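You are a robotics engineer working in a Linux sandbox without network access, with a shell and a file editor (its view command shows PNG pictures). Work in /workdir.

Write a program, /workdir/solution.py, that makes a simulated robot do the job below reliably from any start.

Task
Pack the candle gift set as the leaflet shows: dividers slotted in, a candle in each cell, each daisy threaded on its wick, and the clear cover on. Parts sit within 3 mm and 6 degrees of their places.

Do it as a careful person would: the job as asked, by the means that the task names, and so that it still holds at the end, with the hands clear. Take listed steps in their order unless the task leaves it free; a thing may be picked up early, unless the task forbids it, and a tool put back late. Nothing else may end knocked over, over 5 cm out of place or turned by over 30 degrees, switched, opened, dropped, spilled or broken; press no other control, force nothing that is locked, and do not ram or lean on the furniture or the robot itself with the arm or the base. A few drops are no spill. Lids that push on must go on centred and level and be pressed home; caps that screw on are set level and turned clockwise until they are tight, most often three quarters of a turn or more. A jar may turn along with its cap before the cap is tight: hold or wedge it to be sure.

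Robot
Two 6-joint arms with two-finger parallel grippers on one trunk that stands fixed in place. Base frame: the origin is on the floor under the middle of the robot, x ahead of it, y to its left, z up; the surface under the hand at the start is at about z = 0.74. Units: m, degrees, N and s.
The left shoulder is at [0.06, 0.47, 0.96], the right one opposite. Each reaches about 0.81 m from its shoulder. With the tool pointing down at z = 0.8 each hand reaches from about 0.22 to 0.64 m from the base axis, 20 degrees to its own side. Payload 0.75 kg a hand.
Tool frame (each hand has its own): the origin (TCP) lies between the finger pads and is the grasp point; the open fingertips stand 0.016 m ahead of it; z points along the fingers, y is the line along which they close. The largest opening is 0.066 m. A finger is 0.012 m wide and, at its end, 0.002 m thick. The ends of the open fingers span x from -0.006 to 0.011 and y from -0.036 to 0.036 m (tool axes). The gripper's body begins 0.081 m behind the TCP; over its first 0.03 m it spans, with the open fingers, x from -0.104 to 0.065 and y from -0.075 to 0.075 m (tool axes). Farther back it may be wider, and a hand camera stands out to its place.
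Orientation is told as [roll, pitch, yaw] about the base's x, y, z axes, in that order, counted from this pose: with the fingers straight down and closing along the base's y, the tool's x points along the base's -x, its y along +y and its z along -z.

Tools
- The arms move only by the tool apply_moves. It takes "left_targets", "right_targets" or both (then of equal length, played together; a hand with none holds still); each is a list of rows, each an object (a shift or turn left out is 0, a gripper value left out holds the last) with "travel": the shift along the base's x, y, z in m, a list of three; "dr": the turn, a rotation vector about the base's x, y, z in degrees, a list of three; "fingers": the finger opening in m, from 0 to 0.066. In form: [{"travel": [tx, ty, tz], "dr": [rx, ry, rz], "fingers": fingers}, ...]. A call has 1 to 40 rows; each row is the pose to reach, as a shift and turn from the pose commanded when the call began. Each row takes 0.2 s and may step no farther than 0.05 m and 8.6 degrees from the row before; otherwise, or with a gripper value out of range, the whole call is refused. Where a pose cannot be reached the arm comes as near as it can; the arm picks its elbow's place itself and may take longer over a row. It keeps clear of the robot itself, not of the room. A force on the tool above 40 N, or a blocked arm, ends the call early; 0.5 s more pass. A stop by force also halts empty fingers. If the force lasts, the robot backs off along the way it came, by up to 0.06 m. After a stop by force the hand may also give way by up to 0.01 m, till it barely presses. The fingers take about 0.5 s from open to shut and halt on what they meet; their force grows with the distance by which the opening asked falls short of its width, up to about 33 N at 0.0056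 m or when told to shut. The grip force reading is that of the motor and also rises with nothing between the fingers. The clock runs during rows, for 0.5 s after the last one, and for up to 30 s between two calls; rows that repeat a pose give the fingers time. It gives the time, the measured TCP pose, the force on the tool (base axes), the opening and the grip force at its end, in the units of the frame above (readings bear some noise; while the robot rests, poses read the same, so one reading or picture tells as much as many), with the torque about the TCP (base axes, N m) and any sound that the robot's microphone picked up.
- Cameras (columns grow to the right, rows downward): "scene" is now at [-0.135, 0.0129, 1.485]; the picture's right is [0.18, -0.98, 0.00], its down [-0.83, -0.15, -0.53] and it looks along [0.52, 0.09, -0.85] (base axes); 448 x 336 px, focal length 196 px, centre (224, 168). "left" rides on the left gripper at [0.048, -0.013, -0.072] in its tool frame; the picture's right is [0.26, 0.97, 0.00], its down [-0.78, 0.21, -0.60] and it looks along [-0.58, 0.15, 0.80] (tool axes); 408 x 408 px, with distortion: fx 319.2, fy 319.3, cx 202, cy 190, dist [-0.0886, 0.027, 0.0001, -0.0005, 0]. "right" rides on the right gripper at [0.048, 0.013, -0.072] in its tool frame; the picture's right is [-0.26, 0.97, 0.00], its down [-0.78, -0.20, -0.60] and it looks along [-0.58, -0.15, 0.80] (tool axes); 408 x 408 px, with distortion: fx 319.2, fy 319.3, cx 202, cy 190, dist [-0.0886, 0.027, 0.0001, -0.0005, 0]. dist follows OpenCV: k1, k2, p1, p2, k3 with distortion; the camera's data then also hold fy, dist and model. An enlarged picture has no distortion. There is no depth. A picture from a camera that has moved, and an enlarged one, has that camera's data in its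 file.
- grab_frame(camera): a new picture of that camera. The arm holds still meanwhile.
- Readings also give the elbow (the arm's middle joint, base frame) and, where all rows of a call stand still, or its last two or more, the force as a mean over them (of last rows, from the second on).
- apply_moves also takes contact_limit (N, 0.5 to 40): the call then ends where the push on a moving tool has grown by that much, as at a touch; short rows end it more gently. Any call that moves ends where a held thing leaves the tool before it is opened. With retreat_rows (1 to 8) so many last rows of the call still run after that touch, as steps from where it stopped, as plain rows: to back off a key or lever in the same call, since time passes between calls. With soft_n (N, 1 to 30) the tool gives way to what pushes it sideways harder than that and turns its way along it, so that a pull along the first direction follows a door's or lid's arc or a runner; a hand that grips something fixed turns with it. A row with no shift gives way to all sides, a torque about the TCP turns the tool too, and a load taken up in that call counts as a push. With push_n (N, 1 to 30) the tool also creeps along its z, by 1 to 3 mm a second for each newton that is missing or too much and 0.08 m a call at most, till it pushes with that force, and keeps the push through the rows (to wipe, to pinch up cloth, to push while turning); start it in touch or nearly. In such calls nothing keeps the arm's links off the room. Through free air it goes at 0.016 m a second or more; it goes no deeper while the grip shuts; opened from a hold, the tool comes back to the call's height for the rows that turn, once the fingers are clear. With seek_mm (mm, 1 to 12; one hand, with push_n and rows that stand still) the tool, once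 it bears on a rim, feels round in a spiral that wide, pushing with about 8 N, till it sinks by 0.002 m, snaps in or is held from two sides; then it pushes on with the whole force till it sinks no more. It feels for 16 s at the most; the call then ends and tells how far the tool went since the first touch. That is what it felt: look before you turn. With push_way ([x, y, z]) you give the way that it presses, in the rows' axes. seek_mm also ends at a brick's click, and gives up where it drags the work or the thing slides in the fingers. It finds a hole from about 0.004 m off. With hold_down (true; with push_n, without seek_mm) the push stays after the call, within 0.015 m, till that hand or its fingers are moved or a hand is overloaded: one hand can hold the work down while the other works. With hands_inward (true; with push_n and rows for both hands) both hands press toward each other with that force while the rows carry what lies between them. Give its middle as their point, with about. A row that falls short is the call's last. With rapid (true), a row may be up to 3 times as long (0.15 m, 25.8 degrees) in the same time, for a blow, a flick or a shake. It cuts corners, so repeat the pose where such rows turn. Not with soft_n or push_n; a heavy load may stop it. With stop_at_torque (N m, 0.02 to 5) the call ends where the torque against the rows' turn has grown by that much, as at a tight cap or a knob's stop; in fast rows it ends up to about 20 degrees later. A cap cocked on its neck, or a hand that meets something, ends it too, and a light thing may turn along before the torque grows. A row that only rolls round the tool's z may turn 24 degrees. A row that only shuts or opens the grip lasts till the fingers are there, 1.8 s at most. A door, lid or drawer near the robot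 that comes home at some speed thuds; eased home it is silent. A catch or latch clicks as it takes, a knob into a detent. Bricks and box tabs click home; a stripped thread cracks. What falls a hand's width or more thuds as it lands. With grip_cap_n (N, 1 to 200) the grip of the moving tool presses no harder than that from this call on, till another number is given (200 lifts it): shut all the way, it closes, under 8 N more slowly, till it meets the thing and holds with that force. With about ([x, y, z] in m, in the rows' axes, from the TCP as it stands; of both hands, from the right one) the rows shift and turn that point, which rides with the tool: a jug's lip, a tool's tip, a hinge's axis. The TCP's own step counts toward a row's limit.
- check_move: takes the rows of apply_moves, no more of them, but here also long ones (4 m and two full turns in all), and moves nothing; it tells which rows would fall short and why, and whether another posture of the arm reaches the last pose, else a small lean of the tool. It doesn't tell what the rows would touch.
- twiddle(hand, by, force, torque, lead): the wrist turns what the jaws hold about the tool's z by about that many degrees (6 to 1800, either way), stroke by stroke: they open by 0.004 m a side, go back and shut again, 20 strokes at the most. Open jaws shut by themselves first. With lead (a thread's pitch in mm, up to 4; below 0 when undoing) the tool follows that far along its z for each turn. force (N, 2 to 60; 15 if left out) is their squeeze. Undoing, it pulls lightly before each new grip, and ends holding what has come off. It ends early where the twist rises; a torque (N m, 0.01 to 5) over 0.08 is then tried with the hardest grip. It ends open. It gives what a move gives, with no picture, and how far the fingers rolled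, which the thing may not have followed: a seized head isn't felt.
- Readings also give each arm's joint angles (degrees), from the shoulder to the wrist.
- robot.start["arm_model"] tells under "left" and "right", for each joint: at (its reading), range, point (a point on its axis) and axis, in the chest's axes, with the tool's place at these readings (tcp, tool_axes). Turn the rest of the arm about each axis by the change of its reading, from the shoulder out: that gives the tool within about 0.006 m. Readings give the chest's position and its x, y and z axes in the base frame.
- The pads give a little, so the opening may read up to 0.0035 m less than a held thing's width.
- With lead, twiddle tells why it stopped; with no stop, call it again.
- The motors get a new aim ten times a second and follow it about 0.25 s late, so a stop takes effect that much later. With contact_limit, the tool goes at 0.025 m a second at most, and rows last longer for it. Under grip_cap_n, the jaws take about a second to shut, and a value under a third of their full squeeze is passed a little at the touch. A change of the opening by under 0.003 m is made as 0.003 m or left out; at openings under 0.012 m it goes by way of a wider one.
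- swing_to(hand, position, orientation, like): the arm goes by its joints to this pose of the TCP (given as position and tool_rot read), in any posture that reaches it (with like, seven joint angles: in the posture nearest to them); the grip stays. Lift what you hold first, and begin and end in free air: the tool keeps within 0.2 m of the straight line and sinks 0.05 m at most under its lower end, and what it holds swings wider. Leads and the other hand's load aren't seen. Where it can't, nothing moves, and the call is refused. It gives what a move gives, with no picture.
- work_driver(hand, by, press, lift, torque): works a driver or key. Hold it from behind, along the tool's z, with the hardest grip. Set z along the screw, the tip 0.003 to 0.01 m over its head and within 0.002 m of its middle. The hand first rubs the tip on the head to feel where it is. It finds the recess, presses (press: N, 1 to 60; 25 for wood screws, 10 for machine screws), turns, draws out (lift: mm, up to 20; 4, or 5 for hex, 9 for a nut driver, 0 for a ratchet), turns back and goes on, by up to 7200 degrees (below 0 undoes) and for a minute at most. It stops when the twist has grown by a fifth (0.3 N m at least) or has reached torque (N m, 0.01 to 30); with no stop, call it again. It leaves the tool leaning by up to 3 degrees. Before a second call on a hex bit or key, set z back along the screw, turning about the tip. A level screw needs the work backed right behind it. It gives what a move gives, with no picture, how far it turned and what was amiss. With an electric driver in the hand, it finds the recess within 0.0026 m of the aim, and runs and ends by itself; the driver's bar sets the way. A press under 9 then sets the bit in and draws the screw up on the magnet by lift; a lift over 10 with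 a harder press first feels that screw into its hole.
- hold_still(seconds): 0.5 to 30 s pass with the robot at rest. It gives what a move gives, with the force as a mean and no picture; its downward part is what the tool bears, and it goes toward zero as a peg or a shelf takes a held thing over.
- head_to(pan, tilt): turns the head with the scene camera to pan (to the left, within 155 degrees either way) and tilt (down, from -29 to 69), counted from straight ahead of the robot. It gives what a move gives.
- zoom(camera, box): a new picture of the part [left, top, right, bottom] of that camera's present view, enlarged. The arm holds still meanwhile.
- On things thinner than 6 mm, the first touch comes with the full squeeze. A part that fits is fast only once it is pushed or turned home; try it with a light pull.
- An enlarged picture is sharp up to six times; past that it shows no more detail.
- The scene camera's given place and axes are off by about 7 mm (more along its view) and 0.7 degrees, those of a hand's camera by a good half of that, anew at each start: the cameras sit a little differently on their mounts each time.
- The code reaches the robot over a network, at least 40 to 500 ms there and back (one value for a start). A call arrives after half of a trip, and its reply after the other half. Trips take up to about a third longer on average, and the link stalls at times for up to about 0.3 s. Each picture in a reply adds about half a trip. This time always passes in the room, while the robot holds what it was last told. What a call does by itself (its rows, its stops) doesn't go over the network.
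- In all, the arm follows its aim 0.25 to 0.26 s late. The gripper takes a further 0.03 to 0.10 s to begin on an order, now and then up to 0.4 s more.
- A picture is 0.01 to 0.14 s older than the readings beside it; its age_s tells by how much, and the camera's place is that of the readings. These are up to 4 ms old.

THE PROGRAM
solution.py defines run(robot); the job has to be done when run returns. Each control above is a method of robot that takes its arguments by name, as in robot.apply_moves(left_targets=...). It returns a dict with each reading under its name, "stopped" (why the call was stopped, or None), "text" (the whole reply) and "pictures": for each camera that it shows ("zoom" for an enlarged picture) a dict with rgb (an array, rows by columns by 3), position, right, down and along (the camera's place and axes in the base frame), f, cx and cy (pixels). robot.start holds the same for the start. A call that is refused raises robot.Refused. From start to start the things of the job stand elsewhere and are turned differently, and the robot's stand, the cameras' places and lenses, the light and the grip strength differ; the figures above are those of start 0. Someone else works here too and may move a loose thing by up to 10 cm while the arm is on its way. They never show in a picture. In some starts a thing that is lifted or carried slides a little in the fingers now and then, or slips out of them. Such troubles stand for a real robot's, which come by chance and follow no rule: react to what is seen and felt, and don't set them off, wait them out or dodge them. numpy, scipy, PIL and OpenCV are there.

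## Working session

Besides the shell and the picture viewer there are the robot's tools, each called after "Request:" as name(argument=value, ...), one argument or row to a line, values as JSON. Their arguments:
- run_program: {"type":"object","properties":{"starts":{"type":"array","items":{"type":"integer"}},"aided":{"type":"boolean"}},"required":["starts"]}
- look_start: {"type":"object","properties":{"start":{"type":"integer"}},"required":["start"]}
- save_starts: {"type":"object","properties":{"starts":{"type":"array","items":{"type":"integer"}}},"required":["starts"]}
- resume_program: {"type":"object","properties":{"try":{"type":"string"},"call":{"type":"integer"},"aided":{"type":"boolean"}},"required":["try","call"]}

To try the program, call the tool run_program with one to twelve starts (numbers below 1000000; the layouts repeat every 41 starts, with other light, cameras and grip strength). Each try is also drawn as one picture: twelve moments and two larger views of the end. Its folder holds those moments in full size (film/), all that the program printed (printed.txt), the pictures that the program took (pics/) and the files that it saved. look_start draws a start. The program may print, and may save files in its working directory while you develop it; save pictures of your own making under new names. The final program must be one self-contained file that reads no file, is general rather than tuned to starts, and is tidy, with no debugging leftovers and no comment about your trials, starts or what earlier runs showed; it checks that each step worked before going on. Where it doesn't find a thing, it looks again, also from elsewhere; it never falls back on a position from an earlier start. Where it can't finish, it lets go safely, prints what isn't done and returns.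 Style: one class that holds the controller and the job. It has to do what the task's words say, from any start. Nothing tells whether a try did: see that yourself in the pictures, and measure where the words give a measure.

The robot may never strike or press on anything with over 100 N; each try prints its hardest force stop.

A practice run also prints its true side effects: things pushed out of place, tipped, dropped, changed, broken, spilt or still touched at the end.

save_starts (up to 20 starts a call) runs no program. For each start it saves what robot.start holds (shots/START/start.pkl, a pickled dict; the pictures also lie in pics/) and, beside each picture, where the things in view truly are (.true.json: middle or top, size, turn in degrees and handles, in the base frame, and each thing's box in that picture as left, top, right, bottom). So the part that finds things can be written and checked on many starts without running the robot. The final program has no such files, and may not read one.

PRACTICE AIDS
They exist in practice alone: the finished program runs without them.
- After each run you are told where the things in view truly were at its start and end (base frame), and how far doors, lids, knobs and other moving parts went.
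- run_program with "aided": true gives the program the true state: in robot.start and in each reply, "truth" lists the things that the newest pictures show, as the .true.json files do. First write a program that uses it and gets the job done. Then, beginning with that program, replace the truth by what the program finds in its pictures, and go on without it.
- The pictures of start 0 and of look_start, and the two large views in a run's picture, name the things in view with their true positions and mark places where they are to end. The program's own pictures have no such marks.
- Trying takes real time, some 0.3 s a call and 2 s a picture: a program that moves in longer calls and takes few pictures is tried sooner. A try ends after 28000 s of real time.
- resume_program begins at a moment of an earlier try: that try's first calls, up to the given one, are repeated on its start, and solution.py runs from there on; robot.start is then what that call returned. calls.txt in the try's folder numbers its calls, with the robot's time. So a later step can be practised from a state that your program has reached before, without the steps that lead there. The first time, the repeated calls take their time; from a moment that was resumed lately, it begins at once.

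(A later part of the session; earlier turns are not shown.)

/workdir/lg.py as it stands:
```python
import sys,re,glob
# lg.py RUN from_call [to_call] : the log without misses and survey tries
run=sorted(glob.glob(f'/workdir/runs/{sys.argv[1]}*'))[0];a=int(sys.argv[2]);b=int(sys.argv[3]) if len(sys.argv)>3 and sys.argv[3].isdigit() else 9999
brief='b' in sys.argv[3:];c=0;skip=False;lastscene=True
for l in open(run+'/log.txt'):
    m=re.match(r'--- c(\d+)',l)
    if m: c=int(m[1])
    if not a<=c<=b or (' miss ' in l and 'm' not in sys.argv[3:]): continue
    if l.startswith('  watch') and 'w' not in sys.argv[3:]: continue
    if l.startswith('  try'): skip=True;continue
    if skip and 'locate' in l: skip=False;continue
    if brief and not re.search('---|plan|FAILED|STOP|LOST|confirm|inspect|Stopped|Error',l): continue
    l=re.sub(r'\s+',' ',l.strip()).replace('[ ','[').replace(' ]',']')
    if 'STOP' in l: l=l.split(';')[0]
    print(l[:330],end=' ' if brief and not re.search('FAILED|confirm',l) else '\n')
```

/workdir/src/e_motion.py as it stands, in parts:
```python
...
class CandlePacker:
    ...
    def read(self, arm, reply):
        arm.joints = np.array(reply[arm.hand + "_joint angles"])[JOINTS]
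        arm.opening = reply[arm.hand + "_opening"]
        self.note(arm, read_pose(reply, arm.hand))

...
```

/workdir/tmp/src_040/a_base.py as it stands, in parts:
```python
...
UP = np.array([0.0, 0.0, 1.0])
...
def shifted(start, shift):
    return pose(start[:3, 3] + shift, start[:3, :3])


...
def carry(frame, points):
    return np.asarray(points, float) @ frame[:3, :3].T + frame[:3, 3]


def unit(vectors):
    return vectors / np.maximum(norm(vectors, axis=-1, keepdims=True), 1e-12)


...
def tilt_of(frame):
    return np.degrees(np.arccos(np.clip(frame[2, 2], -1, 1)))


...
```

```bash
cd /workdir; python3 lg.py 042_start14 0 b | cut -c1-260 | tail -32; python3 an34.py
```

```text
--- c57 t83 plan long divider card left direct [-107. -0. 0.] 0 confirm 0.2 [-0.1 0.1 0.5 -0.1 0. 0.1]
--- c100 t148 plan short divider card left direct [-148. -0. 0.] 0 confirm 0.3 [0.2 0.2 0.7 0. -0. 0.2]
--- c128 t187 plan short divider card left direct [-148. -155. 0.] 0 confirm 0.2 [0.1 0.1 0.3 -0.1 0. 0.]
--- c152 t219 plan short divider card left direct [-148. 155. 0.] 0 confirm 0.7 [0.6 -0.4 -0. -0.1 -0. 0.]
--- c190 t256 plan candle lilac left direct [-87. -205. -0.] 0 confirm 1.0 [-0.6 -0.8 0.6 0.1 -0. 0.]
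--- c205 t299 plan candle ivory left direct [15. -195. -0.] 0 confirm 0.6 [0.1 0.6 0.5 0. 0. 0.]
--- c219 t321 plan candle ivory right relay [65. -278. 0.] 0 --- c234 t346 plan candle ivory left direct [0. -269. -0.] 0 STOP call 242 stopped in row 5 (left hand): the held thing left the tool c243 t364 left LOST [0. 0. 0.] [0. 0. 0.] lean 44 open 0.0 18.5 [
--- c257 t369 plan candle ivory left direct [-195. 28. -0.] 0 confirm 1.5 [1.2 0.9 0.4 -0.1 -0. 0.]
--- c272 t403 plan candle ivory left direct [-3. -253. -0.] 0 confirm 1.0 [0.9 0.3 0.2 0.2 0.1 0.]
--- c290 t436 plan candle ivory left direct [-197. -166. 0.] 0 confirm 0.5 [-0.5 -0. 0.2 -0. -0. 0.]
--- c304 t459 plan candle ivory right relay [92. -344. 0.] 0 --- c318 t483 plan candle ivory left direct [-196. -166. 0.] 1 confirm 1.2 [0.1 -1.2 -1. -0.1 -0.1 0.]
--- c334 t510 plan candle lilac left direct [-119. -334. -0.] 0 confirm 2.2 [-2. -0.9 -0.4 0. 0.1 0.]
FAILED candle lilac 0
--- c363 t541 plan candle ivory right relay [-28. -405. 1.] 79 --- c375 t572 plan candle ivory left direct [-196. -164. 0.] 0 confirm 1.1 [0.8 -0.7 0.8 0. 0.1 -0.]
--- c390 t597 plan candle lilac left direct [34. 94. 5.] 0 confirm 2.8 [-2.6 1. 0.5 0. -0. 0.]
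confirm 0.6 [-0. -0.6 0.6 0. -0.1 0.]
--- c422 t629 plan daisy orange left direct [-145. -277. -1.] 0 confirm 0.5 [-0.1 1.2 1. 0. 0.1 0.]
--- c439 t663 plan daisy pink left direct [-217. -38. -1.] 7 confirm 0.8 [-0.6 -0.2 1. -0. 0. 0.]
--- c456 t689 plan daisy teal left direct [-2. 189. -1.] 0 confirm 0.4 [0.2 1.7 0.6 0. -0. -0.]
--- c475 t720 plan daisy teal left direct [-209. 233. -0.] 0 confirm 0.8 [1.7 1.1 -0.5 -0.1 0. -0.]
--- c492 t748 plan daisy pink left direct [-212. 120. -1.] 0 confirm inf [-0. -0.6 0.4 -0. -0. 0.]
FAILED daisy pink 0
--- c538 t777 plan daisy orange left direct [-60. 171. -1.] 0 FAILED daisy orange 0
inspect candle ivory inf --- c573 t798 plan candle ivory left relay [-48. 208. 11.] 80 FAILED candle ivory 1
--- c606 t851 plan candle ivory left relay [-49. 209. 13.] 81 FAILED candle ivory 2
--- c639 t896 plan candle ivory left relay [-48. 211. 6.] 71 FAILED candle ivory 3
--- c676 t957 FAILED candle ivory 4
--- c704 t957 FAILED candle ivory 5
--- c732 t957 FAILED candle ivory 6
--- c760 t957 FAILED candle ivory 7
DAISY STAGE FAILED a candle could not be brought to its place
runs/040_start0 187 [ 14.5   9.6   1.5  10.2  -7.   65.5 632.4]
runs/040_start0 192 [ 20.4   9.6   1.    9.8  -5.4  65.5 632.4]
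runs/040_start11 176 [ 13.9   7.5   0.8   8.4  -5.6  65.9 612.7]
runs/040_start11 180 [ 22.2   7.    2.9  10.6  -6.1  65.9 637.6]
runs/040_start11 184 [ 22.2   8.5   2.8  11.9  -5.9  65.9 596.2]
runs/040_start11 188 [ 33.1   9.8   1.3  11.9  -6.4  65.9 597.7]
runs/040_start12 229 [  0.5   8.8   1.3  10.5  -4.5  65.6 526.2]
runs/040_start13 171 [  0.4   9.9   2.9  13.1  -5.5  65.8 583.6]
runs/040_start14 190 [ 25.3  12.1   3.8  16.3  -5.2  65.8 575.2]
runs/040_start17 229 [ 14.    7.9   1.1   9.2  -7.9  65.8 609.6]
runs/040_start17 233 [ 21.2   8.3   1.1  10.1  -4.1  66.1 643.2]
runs/040_start17 237 [  9.2   7.7   1.2   8.   -5.5  66.1 600.1]
runs/040_start17 241 [ 30.2   7.8   0.7   7.3  -4.9  66.1 598.9]
runs/040_start17 245 [  2.2   7.1   2.1   8.2  -5.7  65.8 557.6]
runs/040_start18 178 [  9.1   7.    2.6   9.3  -4.3  65.9 576.7]
runs/040_start18 182 [  0.6   8.    1.2   9.3  -5.2  65.9 528.7]
runs/040_start2 170 [  0.6   7.9   1.2   8.7  -4.2  65.9 465.6]
runs/040_start4 218 [ 32.8   8.3   0.5   8.8  -4.2  65.8 701.3]
runs/040_start4 222 [ 14.8   7.6   2.    9.4  -5.4  66.  592.2]
runs/040_start4 226 [  0.6   7.2   1.5   8.5  -5.   66.  541.2]
runs/040_start4 238 [  0.7   9.    1.9   9.3  -5.2  65.8 535.8]
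runs/040_start6 193 [  1.    9.6   nan  11.7  -6.   66.  557.2]
runs/040_start6 201 [  0.7   8.3   1.2   9.3  -4.2  66.  516.8]
runs/040_start6 205 [ 26.9   7.7   1.5  10.   -5.4  66.  533.1]
runs/040_start9 219 [ 33.    8.    1.2   9.8  -9.   65.9 695. ]
runs/040_start9 223 [ 22.    9.    1.8  11.   -4.6  65.9 569.2]
runs/042_start14 195 [ 32.4   8.7   0.4   8.7  -4.2  66.  591.8]
runs/042_start14 211 [  1.9   6.9   1.2   8.   -7.7  29.5 548.3]
runs/042_start17 242 [ 32.1   8.6  -0.3   8.1  -6.4  65.8 640.4]
runs/042_start17 269 [  8.9   7.7  -0.1   7.9  -5.9  65.8 572.5]
runs/042_start4 226 [ 13.6   7.7   1.3   8.7  -4.7  66.  592.1]
runs/042_start4 230 [  0.4   7.6   0.8   6.8  -4.8  65.5 541.1]
runs/042_start4 246 [ 33.8   7.9   nan   9.1  -7.6  65.8 700.7]
runs/042_start42 224 [  8.2   8.8   1.7  10.   -5.1  66.  562.5]
runs/042_start44 222 [ 26.    7.6   1.2   7.8  -4.5  65.9 599.8]
runs/042_start44 226 [ 14.    8.5   1.8  10.5  -7.1  66.  609.6]
runs/042_start44 242 [  0.4   8.9   3.5  12.4  -4.1  65.9 545.9]
runs/042_start46 207 [  0.6   8.3   2.2  10.8  -5.8  66.1 513.9]
runs/042_start48 176 [ 13.8   8.3   nan   9.4  -5.5  65.7 587.1]
runs/042_start48 180 [ 26.9   8.2   0.5   9.7  -5.2  65.9 590. ]
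runs/042_start48 199 [  1.7   7.7   1.2   8.6  -4.6  65.9 526.9]
runs/042_start49 216 [ 27.1   7.4   1.1   8.1  -4.6  65.9 586.4]
runs/042_start49 235 [  1.    8.    0.8   8.8  -4.3  65.9 528.2]
runs/042_start51 230 [ 19.7   8.7   0.5   8.8  -4.7  65.9 614.6]
runs/042_start51 234 [ 21.7   8.5   0.4   9.7  -6.   65.6 629.4]
runs/042_start56 201 [  1.5   8.8   1.4  10.5  -6.7  65.8 533. ]
runs/042_start60 276 [ 13.9   8.    1.2   8.7  -5.3  65.8 629.3]
runs/042_start60 280 [ 26.8   9.4   0.6  10.8  -7.2  65.8 644.8]
runs/042_start60 284 [  8.1   8.9   1.1   9.2  -4.1  66.  602.4]
runs/042_start60 299 [  0.3   7.9   1.2   8.1  -4.4  65.8 575.4]
runs/042_start9 161 [ 33.9   9.1   0.1  10.   -6.   65.9 692.9]
143 lean seat true-est tip resid opening range
[  8.99   8.37   1.55   9.96  -3.39  65.65 559.38]
[10.46  0.92  0.88  1.75  1.9   3.04 48.87]
[  0.08   5.9   -0.4    6.81  -8.97  29.5  433.21]
[ 33.89  12.1    4.2   16.41   0.77  66.1  701.3 ]
[6.81 6.87 6.94 7.04 7.27 7.4  7.53 7.6  7.62 7.64 7.82 7.88 7.95 7.96 7.99 8.01 8.05 8.11 8.11 8.12] [-8.97 -7.91 -7.69 -7.58 -7.19 -7.11 -6.97 -6.67 -6.45 -6.35 -6.05 -6.02 -5.97 -5.96 -5.91 -5.9  -5.84 -5.71 -5.63 -5.55]
```

```bash
cd /workdir; for s in 17 46 51 60 4; do echo "== $s"; python3 lg.py 042_start$s 0 b | cut -c1-230 | grep -n -B1 -A1 -E "FAILED|inspect" | grep -v '^--$' | head -24; done
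```

```text
== 17
6---- c215 t360 plan candle ivory right direct [65. -200. -0.] 0 confirm 2.2 [0.3 -2.2 0.2 -0.1 0. 0.]
7:FAILED candle ivory 0
8---- c254 t398 plan candle ivory left direct [-29. -94. 6.] 0 confirm 0.9 [-0.8 0.4 0.7 0. 0. 0.]
9---- c270 t462 plan candle ivory right direct [98. -298. -0.] 0 confirm 3.2 [1.7 2.7 -0.1 -0.1 0.1 0.]
10:FAILED candle ivory 0
11---- c300 t498 plan candle ivory left direct [-33. -28. 5.] 0 confirm 0.4 [0.4 -0. 0.7 -0.1 -0. 0.]
15---- c392 t687 plan candle ivory right relay [107. -340. 6.] 83 --- c407 t722 plan candle ivory right direct [-14. -314. 14.] 80 confirm 2.9 [-0.1 2.9 -0.1 0.2 -0. 0.]
16:FAILED candle ivory 1
17---- c438 t764 plan candle ivory left direct [-34. -93. 6.] 0 confirm 1.1 [-0.4 1. 0.2 0. -0.1 0.]
28---- c633 t1112 plan candle ivory right direct [-31. -93. 4.] 0 confirm 1.9 [1. 1.6 -0.3 0.1 -0. -0.]
29:inspect daisy orange 3.6 --- c664 t1148 plan candle ivory right direct [-31. -95. 4.] 0 FAILED candle ivory 3
30:inspect daisy orange 3.6 --- c681 t1166 plan candle ivory left direct [-31. -95. 4.] 0 confirm 3.7 [3.7 0.2 1. -0. -0. -0.]
31-confirm 1.0 [0.5 -0.9 0.9 -0.1 -0.1 -0.]
== 46
10---- c262 t406 plan candle ivory right relay [-11. -398. -3.] 0 --- c276 t429 plan candle ivory left direct [-121. -272. 1.] 1 confirm 2.4 [-2. 1.2 0.7 -0. -0. -0.]
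11:FAILED candle ivory 0
12---- c310 t468 plan candle ivory left direct [-33. 32. 6.] 0 confirm 0.9 [-0.9 -0.1 0.3 0. -0. -0.]
14---- c338 t524 plan candle ivory right relay [68. -389. -0.] 0 --- c353 t548 plan candle ivory left direct [-196. -271. 0.] 0 confirm 2.6 [2.1 1.5 0.6 -0. 0. 0.]
15:FAILED candle ivory 1
16---- c383 t583 plan candle ivory left direct [-33. 30. 6.] 0 confirm 2.7 [2.3 1.4 1. 0. -0. 0.]
17-confirm 1.9 [-1.9 -0.3 0.7 0.1 0.1 0.]
18:FAILED candle ivory 2
19---- c414 t622 plan candle ivory left direct [-29. 30. 5.] 0 confirm 1.5 [-1.5 -0.2 0.5 -0. -0.1 0.]
28---- c570 t860 plan candle ivory left direct [-31. 32. 5.] 0 confirm 2.6 [-2.6 0.6 0.2 0.1 -0.1 0.]
29:FAILED candle ivory 3
30---- c601 t897 plan candle ivory left direct [-29. 29. 5.] 0 confirm inf [0.5 -0.5 3.5 0.1 -0.2 0.]
31:FAILED candle ivory 4
32:inspect daisy pink 5.8 --- c628 t930 plan candle ivory left direct [-31. 32. 9.] 0 confirm 2.0 [-0.3 -1.9 0.6 -0. -0. -0.]
33---- c657 t968 plan cover ribbon left direct [-92. 373. -1.] 0 confirm 1.9 [-1.9 -0.2 -0.5 -0. 0.1 -0.1]
== 51
7---- c203 t343 plan candle ivory right relay [65. -200. 0.] 0 --- c215 t367 plan candle ivory left direct [-196. -17. 1.] 1 confirm 1.7 [0.9 1.5 0.4 0.1 -0. 0.]
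8:FAILED candle ivory 0
9---- c246 t405 plan candle ivory left direct [29. -30. 6.] 0 confirm 1.1 [1. 0.5 0.5 0.1 -0.1 0.]
13---- c358 t632 plan candle lilac right relay [2. -310. -0.] 0 --- c373 t660 plan candle lilac left direct [-195. -17. 1.] 0 confirm 2.5 [-0.5 2.4 0.6 -0.1 0. 0.]
14:FAILED candle lilac 0
15---- c408 t706 plan candle ivory right relay [-12. -399. -0.] 0 --- c421 t741 plan candle ivory left direct [-195. -16. 0.] 0 confirm 2.9 [-2.5 1.3 -0.2 0.1 0. 0.]
16:FAILED candle ivory 1
17---- c452 t779 plan candle lilac left direct [-32. 94. 6.] 0 confirm 1.6 [-0.5 1.5 -0.3 -0. -0. 0.]
18-confirm 3.2 [2.9 -1.2 0.2 -0.1 -0. 0.]
19:FAILED candle lilac 1
20---- c482 t823 plan candle ivory left direct [29. -34. 6.] 0 confirm 3.2 [-2.6 1.9 0.2 0.1 0. 0.]
30---- c648 t1106 plan candle ivory left direct [30. 32. 6.] 0 confirm 3.9 [-0.3 3.9 0.9 -0. 0.1 0.]
31:FAILED candle ivory 0
32:inspect daisy teal 2.9 --- c686 t1166 plan candle ivory left direct [31. 94. 6.] 0 confirm 0.9 [0.2 -0.9 1. -0. 0. 0.]
33:--- c700 t1199 plan candle ivory left direct [28. 34. 6.] 0 FAILED candle ivory 2
34:inspect daisy teal 2.8 --- c717 t1210 plan candle ivory left direct [28. 34. 6.] 0 confirm 1.1 [-0. -1.1 0.7 0. 0. 0.]
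35---- c746 t1257 plan cover ribbon left direct [-98. 319. 1.] 0 confirm 2.0 [1.8 0.9 -0. 0.2 -0.4 -0.]
== 60
5---- c171 t287 plan candle lilac right direct [25. -257. -0.] 0 confirm 2.7 [0.5 -2.7 -0.1 -0. 0.1 0.]
6:FAILED candle lilac 0
7---- c200 t334 plan candle ivory right direct [-40. -187. -0.] 0 confirm 0.8 [-0.6 0.5 0.3 -0. -0. 0.]
11---- c290 t529 plan candle ivory right relay [98. -393. 0.] 0 --- c305 t560 plan candle ivory left direct [-196. -17. 1.] 1 confirm 0.9 [-0.8 -0.4 0.5 -0.1 0. 0.]
12:--- c321 t590 plan candle ivory right relay [109. -283. 3.] 54 FAILED candle ivory 0
13---- c340 t605 plan candle lilac left direct [34. -94. 5.] 0 confirm 2.6 [1. -2.4 -0. 0.1 -0.2 -0.]
14:FAILED candle lilac 0
15---- c369 t652 plan candle lilac left direct [-28. 91. 5.] 0 confirm 1.2 [0.1 -1.2 0.8 0.1 -0.2 0.]
16:--- c387 t699 plan candle ivory right relay [108. -283. 4.] 54 FAILED candle ivory 1
17---- c406 t716 plan candle lilac left direct [-207. -201. -1.] 0 confirm 2.6 [-1.8 -1.9 -0.2 0. 0. 0.]
18:FAILED candle lilac 1
19:--- c435 t762 plan candle ivory right relay [108. -283. 4.] 54 FAILED candle ivory 2
20---- c452 t783 plan candle lilac left direct [-30. 91. 5.] 0 confirm 2.5 [-2. -1.5 0.1 0. 0. 0.]
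21-confirm 0.6 [-0.2 -0.5 -0.1 0. 0. 0.]
22:--- c469 t823 plan candle ivory right relay [108. -283. 4.] 54 FAILED candle ivory 3
23---- c519 t895 plan candle ivory right relay [118. -286. -4.] 42 --- c540 t950 plan candle ivory left direct [-195. -13. 3.] 0 confirm 1.1 [0.7 0.8 1. 0. 0.1 0.]
== 4
5---- c185 t272 plan candle lilac left direct [-31. -245. -0.] 0 confirm 1.6 [0.9 -1.3 0.5 0.1 0.1 0.]
6:FAILED candle lilac 0
7---- c225 t332 plan candle ivory left direct [-91. -200. 0.] 0 confirm 1.1 [0.7 -0.8 1. -0.1 0. 0.]
11---- c302 t494 plan candle ivory left direct [-214. -250. -1.] 0 confirm 0.7 [-0.5 -0.4 0.5 0. -0. 0.]
12:--- c316 t521 plan candle ivory right relay [-62. -366. 0.] 0 FAILED candle ivory 0
13---- c335 t535 plan candle lilac left direct [33. -93. 5.] 0 confirm 1.1 [-1. 0.2 0.4 -0. -0. 0.]
15---- c365 t600 plan candle ivory right relay [21. -341. 0.] 0 --- c380 t628 plan candle ivory left direct [-195. -196. 1.] 0 confirm 0.9 [0.9 0.1 1.3 -0.1 0. 0.]
16:--- c413 t672 plan daisy orange right direct [-2. -298. -1.] 0 FAILED daisy orange 0
17---- c453 t734 plan daisy pink left direct [-36. -184. -1.] 0 confirm 0.5 [-0.5 0.2 0.5 -0. -0. -0.]
```

```bash
cd /workdir; cat load.py; ls -t an*.py | head -5; cat an33.py | head -40; python3 lg.py 042_start51 408 452 m | head -70
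```

```text
import glob,pickle,sys,time,json
exec(''.join(open(f).read() for f in sorted(glob.glob('/workdir/src/*.py'))))
np.set_printoptions(precision=2,suppress=True,linewidth=220)
MM=np.array([1e3,1e3,1e3,1,1,1])
def draw(v,model,T,sc=1,flip=True):
    im=cv2.resize(v.rgb,None,fx=sc,fy=sc,interpolation=cv2.INTER_CUBIC)
    im=(im*(0.6+0.4*cv2.resize(v.free,None,fx=sc,fy=sc)[...,None])).astype(np.uint8)
    if model is not None:
      p,px,n,ch=usable_edges(v,model,T)
      if len(p):
        off=edge_offsets(v,px,n,ch,max(2,0.0004/pixel_size(v,T[:3,3])))
        for a,o in zip(px,off):
            a=(a+.5)*sc-.5;cv2.circle(im,(int(a[0]*16),int(a[1]*16)),12,(0,255,0) if abs(o)<max(.7,.00024/pixel_size(v,T[:3,3])) else (255,0,0),-1,cv2.LINE_AA,4)
    return np.ascontiguousarray((im[::-1,::-1] if flip and v.pose[2,1]>0 else im)[...,::-1])
def sheet(ims,cols,f='/workdir/tmp/a.png',labels=None):
    h=max(i.shape[0] for i in ims);w=max(i.shape[1] for i in ims);M=np.zeros((h*((len(ims)+cols-1)//cols),w*min(cols,len(ims)),3),np.uint8)
    for k,i in enumerate(ims):
        y,x=k//cols*h,k%cols*w;M[y:y+i.shape[0],x:x+i.shape[1]]=i
        if labels: cv2.putText(M,str(labels[k]),(x+2,y+12),0,.42,(0,255,255),1,cv2.LINE_AA)
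    cv2.imwrite(f,M)
def loadview(f):
    d=pickle.load(open(f,'rb'));v=make_view(d['picture'],d['pose']);v.free=d['free'].astype(np.float32);v.info=d;return v
an34.py
an33.py
an32.py
an31.py
an30.py
exec(open('an31.py').read().split("if __name__")[0])
def cm(colour,lim,wick,foot):
    packed=False
    wax, outer, inner = lobed(0.01866, 0.00133, WAX, 0), *(lobed(r, 0.00187, 0.0492, 0.00587) for r in (0.02084, 0.01896))
    heights = np.linspace(0.002, 0.046, 23)[:, None]
    def model(view, place):
        eye = carry(inv(place), view.pose[:3, 3])
        way, side = unit(eye - WAX * UP), unit(np.cross(UP, eye))
        near, above = OUT @ way, way[2] > 0.15
        shadow = inner[0] + (inner[0] - eye) * (inner[0][:, 2:] - WAX) / max(eye[2] - 0.056, 0.001)
        gap = ((shadow - wax[0]) * OUT).sum(1)
        lying, stem = way[2]<wick, np.linspace(WAX + 0.002, WICK - 0.002, 8)[:, None] * UP
        tint, rim = np.array(TINTS[colour]) * (not lying), DARKER * above
        parts = [(*wax, -OUT, tint, above & (gap > 0.0012 * (not packed))), (*inner, -OUT, -DARKER if lying else tint, above & (gap < 0))]
        if not packed:
            parts += [(*outer, -OUT, rim, (way[2] > -0.15) | (near > -0.1)), (*inner, OUT, rim, above & (gap > 0))]
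        shown = way[2] > -0.3 if lying else above & ((stem[:, 2] - WAX) * norm(way[:2]) < 0.018 * way[2])
        parts += [(stem + 0.00123 * k * side, UP, k * side, tint, shown) for k in (1, -1)]
        parts += [(circle(0.00123, WAX, RING), ALONG, OUT, tint, above & (near > 0) & (RING % 30 < 5))]
        if way[2] < lim:
            profile = [heights * UP + np.interp(heights, *GLASS) * k * side for k in (1, -1)]
            parts += [(edge, unit(np.gradient(edge, axis=0)), -k * side, DARKER * (heights < 0.006)*foot, True) for edge, k in zip(profile, (1, -1))]
            parts += [(circle(0.0123, 0, RING), ALONG, UP, DARKER*foot, (near * way[2] > 0) & (RING % 10 < 5)),
                      (*wax, UP, tint, (near > 0.3) & (RING % 10 < 5))]
        return facing(view, place, parts)
    return model
print([(round(d['lean']),unit(carry(inv(d['seq'][0]['found']),d['seq'][0]['cam'][:3,3])-WAX*UP)[2].round(2)) for d in sorted(D,key=lambda d:d['lean'])[::14]])
for a in ((0,0,0),(.45,0,0),(.45,.45,0),(.45,.45,1),(0,.45,0),(.65,0,0),(.65,.45,0)):
    rep(ev(lambda c:cm(c,*a),((.0012,.5),)),str(a))
--- c408 t706
plan candle ivory right relay [-12. -399. -0.] 0
v169 locate 0.93 192 [0.06 0.85 0.4] [0.1 -0.22 0.1]
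c411 t724 right at grasp [-1.99 -0.19 -0.36] [-0.1 0.53 0.29] lean 8 open 59.9 0.0 [-0.1, 0.0, 2.4]
c412 t726 right gripped [-1.46 -0.52 -0.56] [0.05 0.37 0.1] lean 8 open 40.5 26.9 [1.2, 0.4, 5.2]
c413 t727 right lifted [-1.74 -0.58 -1.93] [-0.05 0.45 0.14] lean 8 open 40.5 27.3 [1.4, -0.5, -5.8]
c414 t732 right hover [1.39 -1.07 -1.84] [-0.26 0.06 -0.16] lean 8 open 40.5 27.1 [0.9, 1.1, 0.8]
v170 held 0.73 103 [0.07 0.19 0.04] [-0.05 0.08 -0.46]
miss [0.17 0.32 0.94] [-0.34 0.1 -0.28]
c416 t735 right gate [0.3 0.04 -0.94] [-0.34 0.1 -0.28] lean 8 open 40.5 27.6 [0.4, 1.0, 1.7]
v171 held 0.75 107 [-0.03 -0.03 0.] [-0.04 0.03 0.24]
lined [-0.5 -0.4 -1.3 0.1 0.4 -0.1]
c418 t737 right sunk [0.01 -0.82 0.46] [-0. 0. 0.] lean 7 open 40.5 27.3 [1.1, 1.2, 0.8]
seated [-0.8 -0.2 0.5 0. 0.4 0.]
--- c421 t741
plan candle ivory left direct [-195. -16. 0.] 0
v172 locate 0.87 172 [0.33 -0.61 0.05] [0.1 -0.06 0.03]
c426 t753 left at grasp [0.01 0.74 -0.64] [0.34 0.08 -0.14] lean 28 open 59.7 0.0 [-2.8, 5.1, 1.9]
c427 t755 left gripped [0.47 -0.44 -0.24] [0.04 -0.06 -0.03] lean 28 open 41.6 26.8 [-2.5, 4.7, 3.3]
c428 t756 left lifted [0.56 0.06 -2.28] [0. -0.18 0.05] lean 28 open 41.6 27.0 [0.5, 0.3, -5.0]
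c429 t760 left hover [-0.1 1.7 -1.68] [0.3 0.39 0.38] lean 28 open 41.6 26.4 [1.6, -1.7, 2.3]
v173 tray 0.84 92 [-0.8 -0.06 1.28] [-0.07 0.02 -0.03]
v173 held 0.62 83 [0.82 -0.05 0.11] [-0.24 0.15 0.18]
miss [1.35 0.77 3.5] [0.24 0.38 -0.15]
miss [1.04 0.21 0.61] [0.24 0.39 0.14]
miss [0.22 0.63 -1.11] [0.06 0.49 0.24]
c433 t768 left gate [-0.13 -0.4 1.14] [0.06 0.49 0.24] lean 28 open 41.6 26.3 [1.4, -1.5, 0.7]
v174 held 0.56 75 [0.15 -0.19 -0.05] [-0.21 -0.05 0.04]
lined [-0.2 0.7 1.1 0.5 -0. 0.3]
c434 t768 left sunk [-0.62 -0.39 4.07] [0. -0. -0.] lean 28 open 41.6 None None
seated [-0.2 0.7 4.1 0.5 -0. 0.]
v175 tray 0.73 85 [0.24 0.31 1.06] [-0.02 0.12 0.04]
v175 locate 0.68 63 [-0.8 -2.75 -0.21] [-0.07 0.06 -4.15]
confirm 2.9 [-2.5 1.3 -0.2 0.1 0. 0.]
FAILED candle ivory 1
v176 tray 0.86 716 [0.6 -0.27 -0.31] [-0.03 -0.03 -0.01]
surveyed t779 da.or(-218, -77)T7 da.or(-216, -150)T6 da.pi(-200, 85) da.te(-119, -261) co.ri(-98, 319) ca.li(-32, 94) da.pi(-2, 216) ca.iv(29, -34) da.te(80, 186) lack 0 0 0
survey cpu 8
--- c452 t779
plan candle lilac left direct [-32. 94. 6.] 0
v188 locate 0.91 82 [-1.13 -0.56 -0.48] [0.15 -0.05 -3.14]
v189 tray 0.87 336 [-0.23 -0.13 0.22] [0.02 -0.01 0.02]
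v189 locate 0.78 70 [-1.57 0.38 -0.34] [0.02 -0.06 -3.56]
confirm 1.6 [-0.5 1.5 -0.3 -0. -0. 0.]
c456 t798 left at grasp [0.37 0.26 -1.44] [0.19 0.11 -0.25] lean 28 open 59.9 0.0 [-4.6, 2.5, 1.3]
c457 t800 left gripped [0.99 -1.01 -1.23] [-0.02 0.03 -0.19] lean 28 open 40.5 26.1 [-1.1, -0.5, 0.5]
c458 t801 left lifted [0.47 -1.07 -4.71] [0.17 0.35 -0.58] lean 28 open 40.5 26.8 [-0.6, -0.4, -5.3]
c459 t805 left hover [0.45 1.62 -1.19] [0.35 0.41 0.15] lean 28 open 40.5 26.7 [1.4, -0.9, 1.2]
v190 tray 0.75 123 [-0.07 0.11 0.35] [0.05 0.09 -0.08]
v190 held 0.58 71 [0.04 -0.21 0.68] [-0.25 -0.1 0.77]
miss [0.71 0.39 1.24] [0.15 0.19 0.09]
miss [-0.26 0.93 0.16] [0.24 0.48 -0.06]
miss [0.13 -0.21 -0.66] [0.27 0.33 -0.3]
c463 t813 left gate [0.32 0.01 0.67] [0.27 0.33 -0.3] lean 28 open 40.5 27.5 [1.0, -0.4, 2.0]
v191 held 0.54 67 [0.02 -0.06 -0.03] [-0.11 0.02 0.17]
lined [0.6 0.4 0.9 0.4 -0.2 -0.2]
c464 t813 left sunk [-0.27 0.68 3.94] [0. 0. -0.] lean 27 open 40.5 None None
seated [0.6 0.4 3.9 0.4 -0.2 0.]
v192 tray 0.73 149 [0.26 0.01 0.11] [0.05 0.05 0.05]
v192 locate 0.78 71 [1.85 2.56 0.18] [-0.03 -0.15 0.53]
confirm 3.2 [2.9 -1.2 0.2 -0.1 -0. 0.]
FAILED candle lilac 1
v193 tray 0.85 714 [0.03 0.01 -0.3] [-0.04 -0.03 -0.01]
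surveyed t823 da.or(-218, -77)T7 da.or(-216, -150)T7 da.pi(-200, 85) da.te(-119, -261) co.ri(-98, 319) ca.li(-27, 96) da.pi(-1, 216) ca.iv(29, -34) da.te(79, 186) lack 0 0 0
survey cpu 5
```

```bash
cd /workdir; cat > an35.py <<'E'
exec(open('load.py').read())
import re
num=lambda s:np.array(s.split(),float)
R=[]
for run in sorted(sum([glob.glob('runs/%s_*'%r) for r in sys.argv[1:]],[])):
    for blk in open(run+'/log.txt').read().split('--- ')[1:]:
        if 'plan candle' not in blk or 'direct' not in blk or 'seated' not in blk: continue
        a,b=blk.rsplit('seated',1)
        if 'confirm' not in b or 'confirm inf' in b: continue
        vg=re.findall(r'v(\d+) held',a)[-1]
        g=pickle.load(open(glob.glob(f'{run}/v{vg}_*.pkl')[0],'rb'))
        gg=pickle.load(open(glob.glob(f'{run}/g*_v{vg}_held*.pkl')[-1],'rb'))
        vc=re.findall(r'v(\d+) locate',b)[0];gc=pickle.load(open(glob.glob(f'{run}/g*_v{vc}_locate.pkl')[0],'rb'));c=pickle.load(open(glob.glob(f'{run}/v{vc}_*.pkl')[0],'rb'))
        lined=num(re.findall(r'lined \[(.*?)\]',a)[-1])
        tool=g['tool'];y=unit(tool[:3,1]*(1,1,0));x=np.cross(UP,y)  # x: outward for leaning tools
        x=x*np.sign(-x@tool[:3,0])
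        def tr(v,p):
            T=[t for t in v['truth'] if 'candle' in t['name'] and norm((np.array(t['centre'])-p)[:2])<.02]
            return np.array(T[0]['centre']) if T else np.full(3,np.nan)
        t0,t1=tr(g,gg['found'][:3,3]),tr(c,gg['found'][:3,3]);d=(t1-t0)*1e3
        e=(gc['found']-gc['start'])[:3,3]*1e3
        sh=np.array((.06,.47*(1 if g['hand']=='left' else -1),0));roll=np.degrees(np.arctan2(np.cross(unit((tool[:3,3]-sh)*(1,1,0)),x)[2],unit((tool[:3,3]-sh)*(1,1,0))@x))
        lift=(c['tool'][:3,3]-carry(shifted(tool,.02*UP),(0,0,-.03)))*1e3
        tl=gg['found'][:3,2]
        R.append((180-tilt_of(tool),roll,g['opening']*1e3,lined[2]+3,-d[2],d@x,d@y,e@x,e@y,np.degrees(tl@x),np.degrees(tl@y),lift@x,lift@y,norm(e[:2]),int(run.split('start')[1]),int(vg)))
R=np.array(R);print(len(R),'lean roll open z fall | truth move out, along-y | final err out,y | tilt out,y | lift out,y | err')
np.set_printoptions(precision=1,linewidth=200,threshold=99999)
print(R[np.argsort(-R[:,13])][:30]);print(np.nanmean(R,0),np.nanstd(R,0),sep='\n')
for lo,hi in ((0,5),(5,18),(18,25),(25,40),(40,200)):
    k=(R[:,0]>=lo)&(R[:,0]<hi);print(lo,hi,k.sum(),np.nanmean(R[k],0)[3:14],np.nanstd(R[k],0)[3:14])
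for lo,hi in ((0,2.5),(2.5,3.5),(3.5,4.5),(4.5,9)):
    k=(R[:,4]>=lo)&(R[:,4]<hi);print('fall',lo,hi,k.sum(),np.nanmean(R[k],0)[3:14],np.nanstd(R[k],0)[3:14])
pickle.dump(R,open('tmp/R35.pk','wb'))
E
python3 an35.py 042 040
```

```text
265 lean roll open z fall | truth move out, along-y | final err out,y | tilt out,y | lift out,y | err
[[  4.7   7.8  41.2   2.3   6.   -2.7   0.7  -4.3   1.1  -0.9  -0.3  -0.1   0.2   4.5  12.  192. ]
 [ 10.7  -8.5  40.5   5.    5.   -2.8  -1.4  -3.9  -0.2   0.4   0.1  -1.1   1.    3.9  51.  269. ]
 [ 27.   -5.3  40.9   1.9   2.   -0.7   3.5   1.    3.1   0.3  -0.3  -0.5   0.2   3.2  17.  163. ]
 [ 27.2   5.3  40.5   3.9   4.    0.2   3.6   0.3   3.1   0.6  -0.    0.8  -0.4   3.2  51.  191. ]
 [  8.5 -15.   40.5   1.9   5.    0.7  -0.7  -3.   -1.    0.1   0.1   0.8   0.    3.1  48.  142. ]
 [ 34.1  -6.4  41.4   0.2   5.   -1.4   0.   -3.    0.4   0.6   0.3  -3.   -1.1   3.   13.   97. ]
 [ 14.  -11.2  41.8   2.2   6.   -1.4   0.   -2.7  -1.1   0.2   0.4  -2.4  -0.5   3.    9.  109. ]
 [ 59.  -32.5  41.8   2.2   1.   -1.    0.3  -2.8   0.7   0.6   0.4   0.5   1.1   2.9  17.  205. ]
 [ 27.7  42.3  41.6   4.1   5.   -0.   -3.   -0.8  -2.7   0.5   0.2  -1.2   0.9   2.9  51.  174. ]
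 [ 12.4  -7.2  40.    3.8  10.   -2.8  -0.   -2.7  -0.7   1.5  -0.1  -0.2   0.4   2.8  12.  161. ]
 [ 27.7   2.3  40.8   3.1   3.   -0.   -2.8   0.5  -2.7   0.4   0.1   0.4  -0.3   2.7  60.  100. ]
 [  9.2 155.7  40.3   2.3   4.    0.7  -0.7  -2.6   0.7  -0.1   0.2  -0.3  -0.8   2.6  46.  247. ]
 [ 34.5 -37.4  42.    1.9   6.   -0.5  -1.9  -0.5  -2.6   0.1   0.4  -0.4   1.    2.6  12.  108. ]
 [ 27.  -16.2  41.2   1.1   6.   -0.7  -2.1  -1.4  -2.2   0.2   0.4   0.5  -2.4   2.6  12.  121. ]
 [ 44.4 -26.2  41.3   2.8   3.   -0.5  -0.9   2.5  -0.7   0.7   0.1   0.8   1.7   2.6  60.  160. ]
 [ 21.5 -11.   40.8   2.4   3.    0.   -2.8   0.7  -2.5   0.5   0.    0.5   0.4   2.6  60.  194. ]
 [  8.4  -3.9  40.5   2.1   4.    0.7  -0.7  -2.5  -0.5   0.4  -0.1   0.9  -0.2   2.6  48.  218. ]
 [  8.   65.8  40.9   3.9   5.   -0.7  -0.7  -2.3   1.    0.7  -0.    1.3  -2.9   2.6  46.  156. ]
 [  9.   -9.   40.8   2.4   5.    0.    0.   -2.2  -1.1   0.4   0.1   2.6  -0.4   2.5  51.  155. ]
 [  7.3  18.6  40.7   2.7   7.    0.    0.   -1.4  -2.    0.4   0.1   0.1   0.2   2.5   9.  170. ]
 [ 44.7 -26.4  41.    1.5   5.   -0.5  -0.9   1.6  -1.8   0.4   0.6  -0.6  -0.7   2.4  18.  104. ]
 [ 16.7  -6.4  40.    3.2   7.    2.1   0.7   1.5   1.9   0.2  -0.1   2.3   1.7   2.4  14.  102. ]
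 [  8.3  17.9  40.7   2.    6.   -1.2   0.7  -2.   -1.2   0.4  -0.3  -0.2  -1.    2.4   9.  194. ]
 [  4.7 -24.3  40.6   2.7   3.   -1.4  -1.4  -2.3  -0.6   0.5   0.2   2.3  -0.1   2.4  46.  129. ]
 [ 45.  -34.6  40.8   4.1   8.    0.9  -0.5   2.1  -1.1   0.2   0.5   0.8   2.3   2.3  12.  145. ]
 [ 35.  -48.7  40.9   0.9   5.   -1.   -0.   -2.3  -0.5   0.3  -2.2  -0.1  -0.1   2.3  17.  195. ]
 [ 57.1 -32.8  41.1   1.6   5.    0.5   1.9   1.9   1.4   0.   -0.    0.1  -0.5   2.3  11.  148. ]
 [ 43.5 -35.   40.8   2.2   3.    0.    0.    0.7  -2.1  -0.5  -0.    0.3   1.5   2.2  14.  154. ]
 [ 28.7 -16.4  40.9   2.7   6.   -0.7  -0.7   0.5  -2.2  -0.2   0.5   1.7   0.6   2.2   4.  146. ]
 [ 14.3  -1.4  40.9   3.2   4.   -0.   -1.4   0.3  -2.2   0.7   0.1  -2.   -0.7   2.2  17.  135. ]]
[ 20.   -3.5  40.8   2.5   4.2  -0.3  -0.1  -0.3  -0.1   0.3   0.    0.6  -0.2   1.2  25.8 157.3]
[14.1 31.2  0.6  1.   2.2  0.7  0.8  1.   0.9  0.9  0.3  1.2  0.9  0.7 19.7 47.9]
0 5 44 [ 2.7  4.1 -0.2 -0.1 -0.3 -0.   0.1  0.   0.7 -0.1  1. ] [1.  2.1 0.6 0.6 0.9 0.7 0.3 0.2 1.2 0.9 0.7]
5 18 77 [ 2.7  3.6 -0.4 -0.1 -0.4  0.   0.1  0.   0.9 -0.1  1.3] [0.9 2.2 0.9 0.7 1.2 0.9 1.6 0.2 1.  0.9 0.7]
18 25 32 [ 2.4  4.4 -0.3 -0.1 -0.4 -0.2  0.5  0.   0.8 -0.1  1.2] [0.6 2.1 0.5 0.9 0.8 0.9 0.3 0.4 1.3 0.7 0.5]
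25 40 82 [ 2.3  4.7 -0.4 -0.1 -0.4 -0.2  0.4  0.   0.5 -0.4  1.2] [1.  2.1 0.6 1.  0.9 1.  0.2 0.3 1.2 0.8 0.7]
40 200 30 [ 2.1  4.4 -0.1  0.   0.4 -0.2  0.3  0.1 -0.   0.1  1.3] [1.4 1.9 0.5 0.7 1.2 0.9 0.4 0.3 1.  1.3 0.8]
fall 0 2.5 69 [ 2.2  1.7 -0.5 -0.1 -0.2  0.   0.1  0.1  0.5 -0.2  1. ] [0.9 0.5 0.5 0.8 0.8 0.8 1.7 0.2 1.  0.9 0.5]
fall 2.5 3.5 40 [ 3.   3.  -0.4 -0.3 -0.1 -0.2  0.2  0.1  0.7 -0.1  1.2] [0.6 0.  0.6 0.9 1.  0.9 0.3 0.3 1.2 0.8 0.6]
fall 3.5 4.5 17 [ 2.7  4.  -0.2  0.1 -0.6  0.   0.3  0.1  0.6 -0.2  1.6] [1.5 0.  0.8 1.1 1.2 1.1 0.5 0.2 1.  0.8 0.7]
fall 4.5 9 114 [ 2.4  6.2 -0.3 -0.  -0.3 -0.2  0.3  0.   0.6 -0.2  1.3] [1.  1.  0.7 0.8 1.2 0.9 0.4 0.4 1.3 1.  0.8]
```

```bash
cd /workdir; python3 an35.py 042 | tail -13; grep -n "hover=0.045" tmp/src_040/d_room.py tmp/src_039/d_room.py
```

```text
 [ 27.6  -7.1  41.5   3.5   3.   -0.7   0.7   1.5   0.5   0.1  -0.2  -0.3   0.2   1.6   4.  114. ]
 [ 27.2  -5.4  41.    4.    nan   nan   nan  -1.5   0.1   0.4   0.    0.8  -1.3   1.5  49.  126. ]]
[ 17.   -3.7  40.9   2.6   2.5  -0.4  -0.2  -0.4  -0.    0.2   0.1   0.6  -0.1   1.2  37.7 172.2]
[13.6 33.3  0.5  0.9  1.1  0.6  0.9  1.   0.9  1.2  0.2  1.1  0.9  0.7 18.4 54.2]
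0 5 29 [ 2.8  2.5 -0.1 -0.2 -0.4 -0.1  0.2  0.   0.8  0.   0.9] [1.1 0.9 0.5 0.6 0.6 0.7 0.2 0.2 1.3 0.8 0.5]
5 18 58 [ 2.7  2.6 -0.5 -0.3 -0.5  0.   0.   0.1  0.8 -0.1  1.2] [0.9 1.2 0.7 0.7 1.1 0.8 1.8 0.2 0.9 0.8 0.7]
18 25 16 [ 2.6  2.5 -0.4 -0.3 -0.5 -0.2  0.5  0.1  0.4 -0.3  1.2] [0.5 0.9 0.6 1.  0.8 0.8 0.2 0.2 1.3 0.7 0.6]
25 40 33 [ 2.5  2.4 -0.5 -0.1 -0.3 -0.1  0.4  0.   0.2 -0.3  1.3] [1.  1.  0.5 1.4 0.9 1.2 0.2 0.2 0.9 0.8 0.8]
40 200 13 [ 2.4  2.5 -0.1  0.2  0.4 -0.1  0.2  0.1  0.2  0.1  1.3] [1.  1.  0.6 0.4 1.2 0.8 0.4 0.3 0.9 1.4 0.8]
fall 0 2.5 69 [ 2.2  1.7 -0.5 -0.1 -0.2  0.   0.1  0.1  0.5 -0.2  1. ] [0.9 0.5 0.5 0.8 0.8 0.8 1.7 0.2 1.  0.9 0.5]
fall 2.5 3.5 40 [ 3.   3.  -0.4 -0.3 -0.1 -0.2  0.2  0.1  0.7 -0.1  1.2] [0.6 0.  0.6 0.9 1.  0.9 0.3 0.3 1.2 0.8 0.6]
fall 3.5 4.5 13 [ 3.4  4.  -0.   0.  -0.5  0.1  0.2  0.1  0.7 -0.3  1.6] [0.7 0.  0.7 1.3 1.1 1.3 0.5 0.2 1.1 0.5 0.8]
fall 4.5 9 8 [ 3.9  5.  -0.4 -0.4 -1.8 -0.4  0.5  0.   0.1 -0.1  2.2] [1.1 0.  1.  1.2 1.2 1.1 0.2 0.1 1.6 1.2 1.1]
tmp/src_040/d_room.py:41:        hover=0.045, gate=0.007, release=0.0, tolerance=0.001),
tmp/src_039/d_room.py:41:        hover=0.045, gate=0.007, release=0.0, tolerance=0.001),
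```

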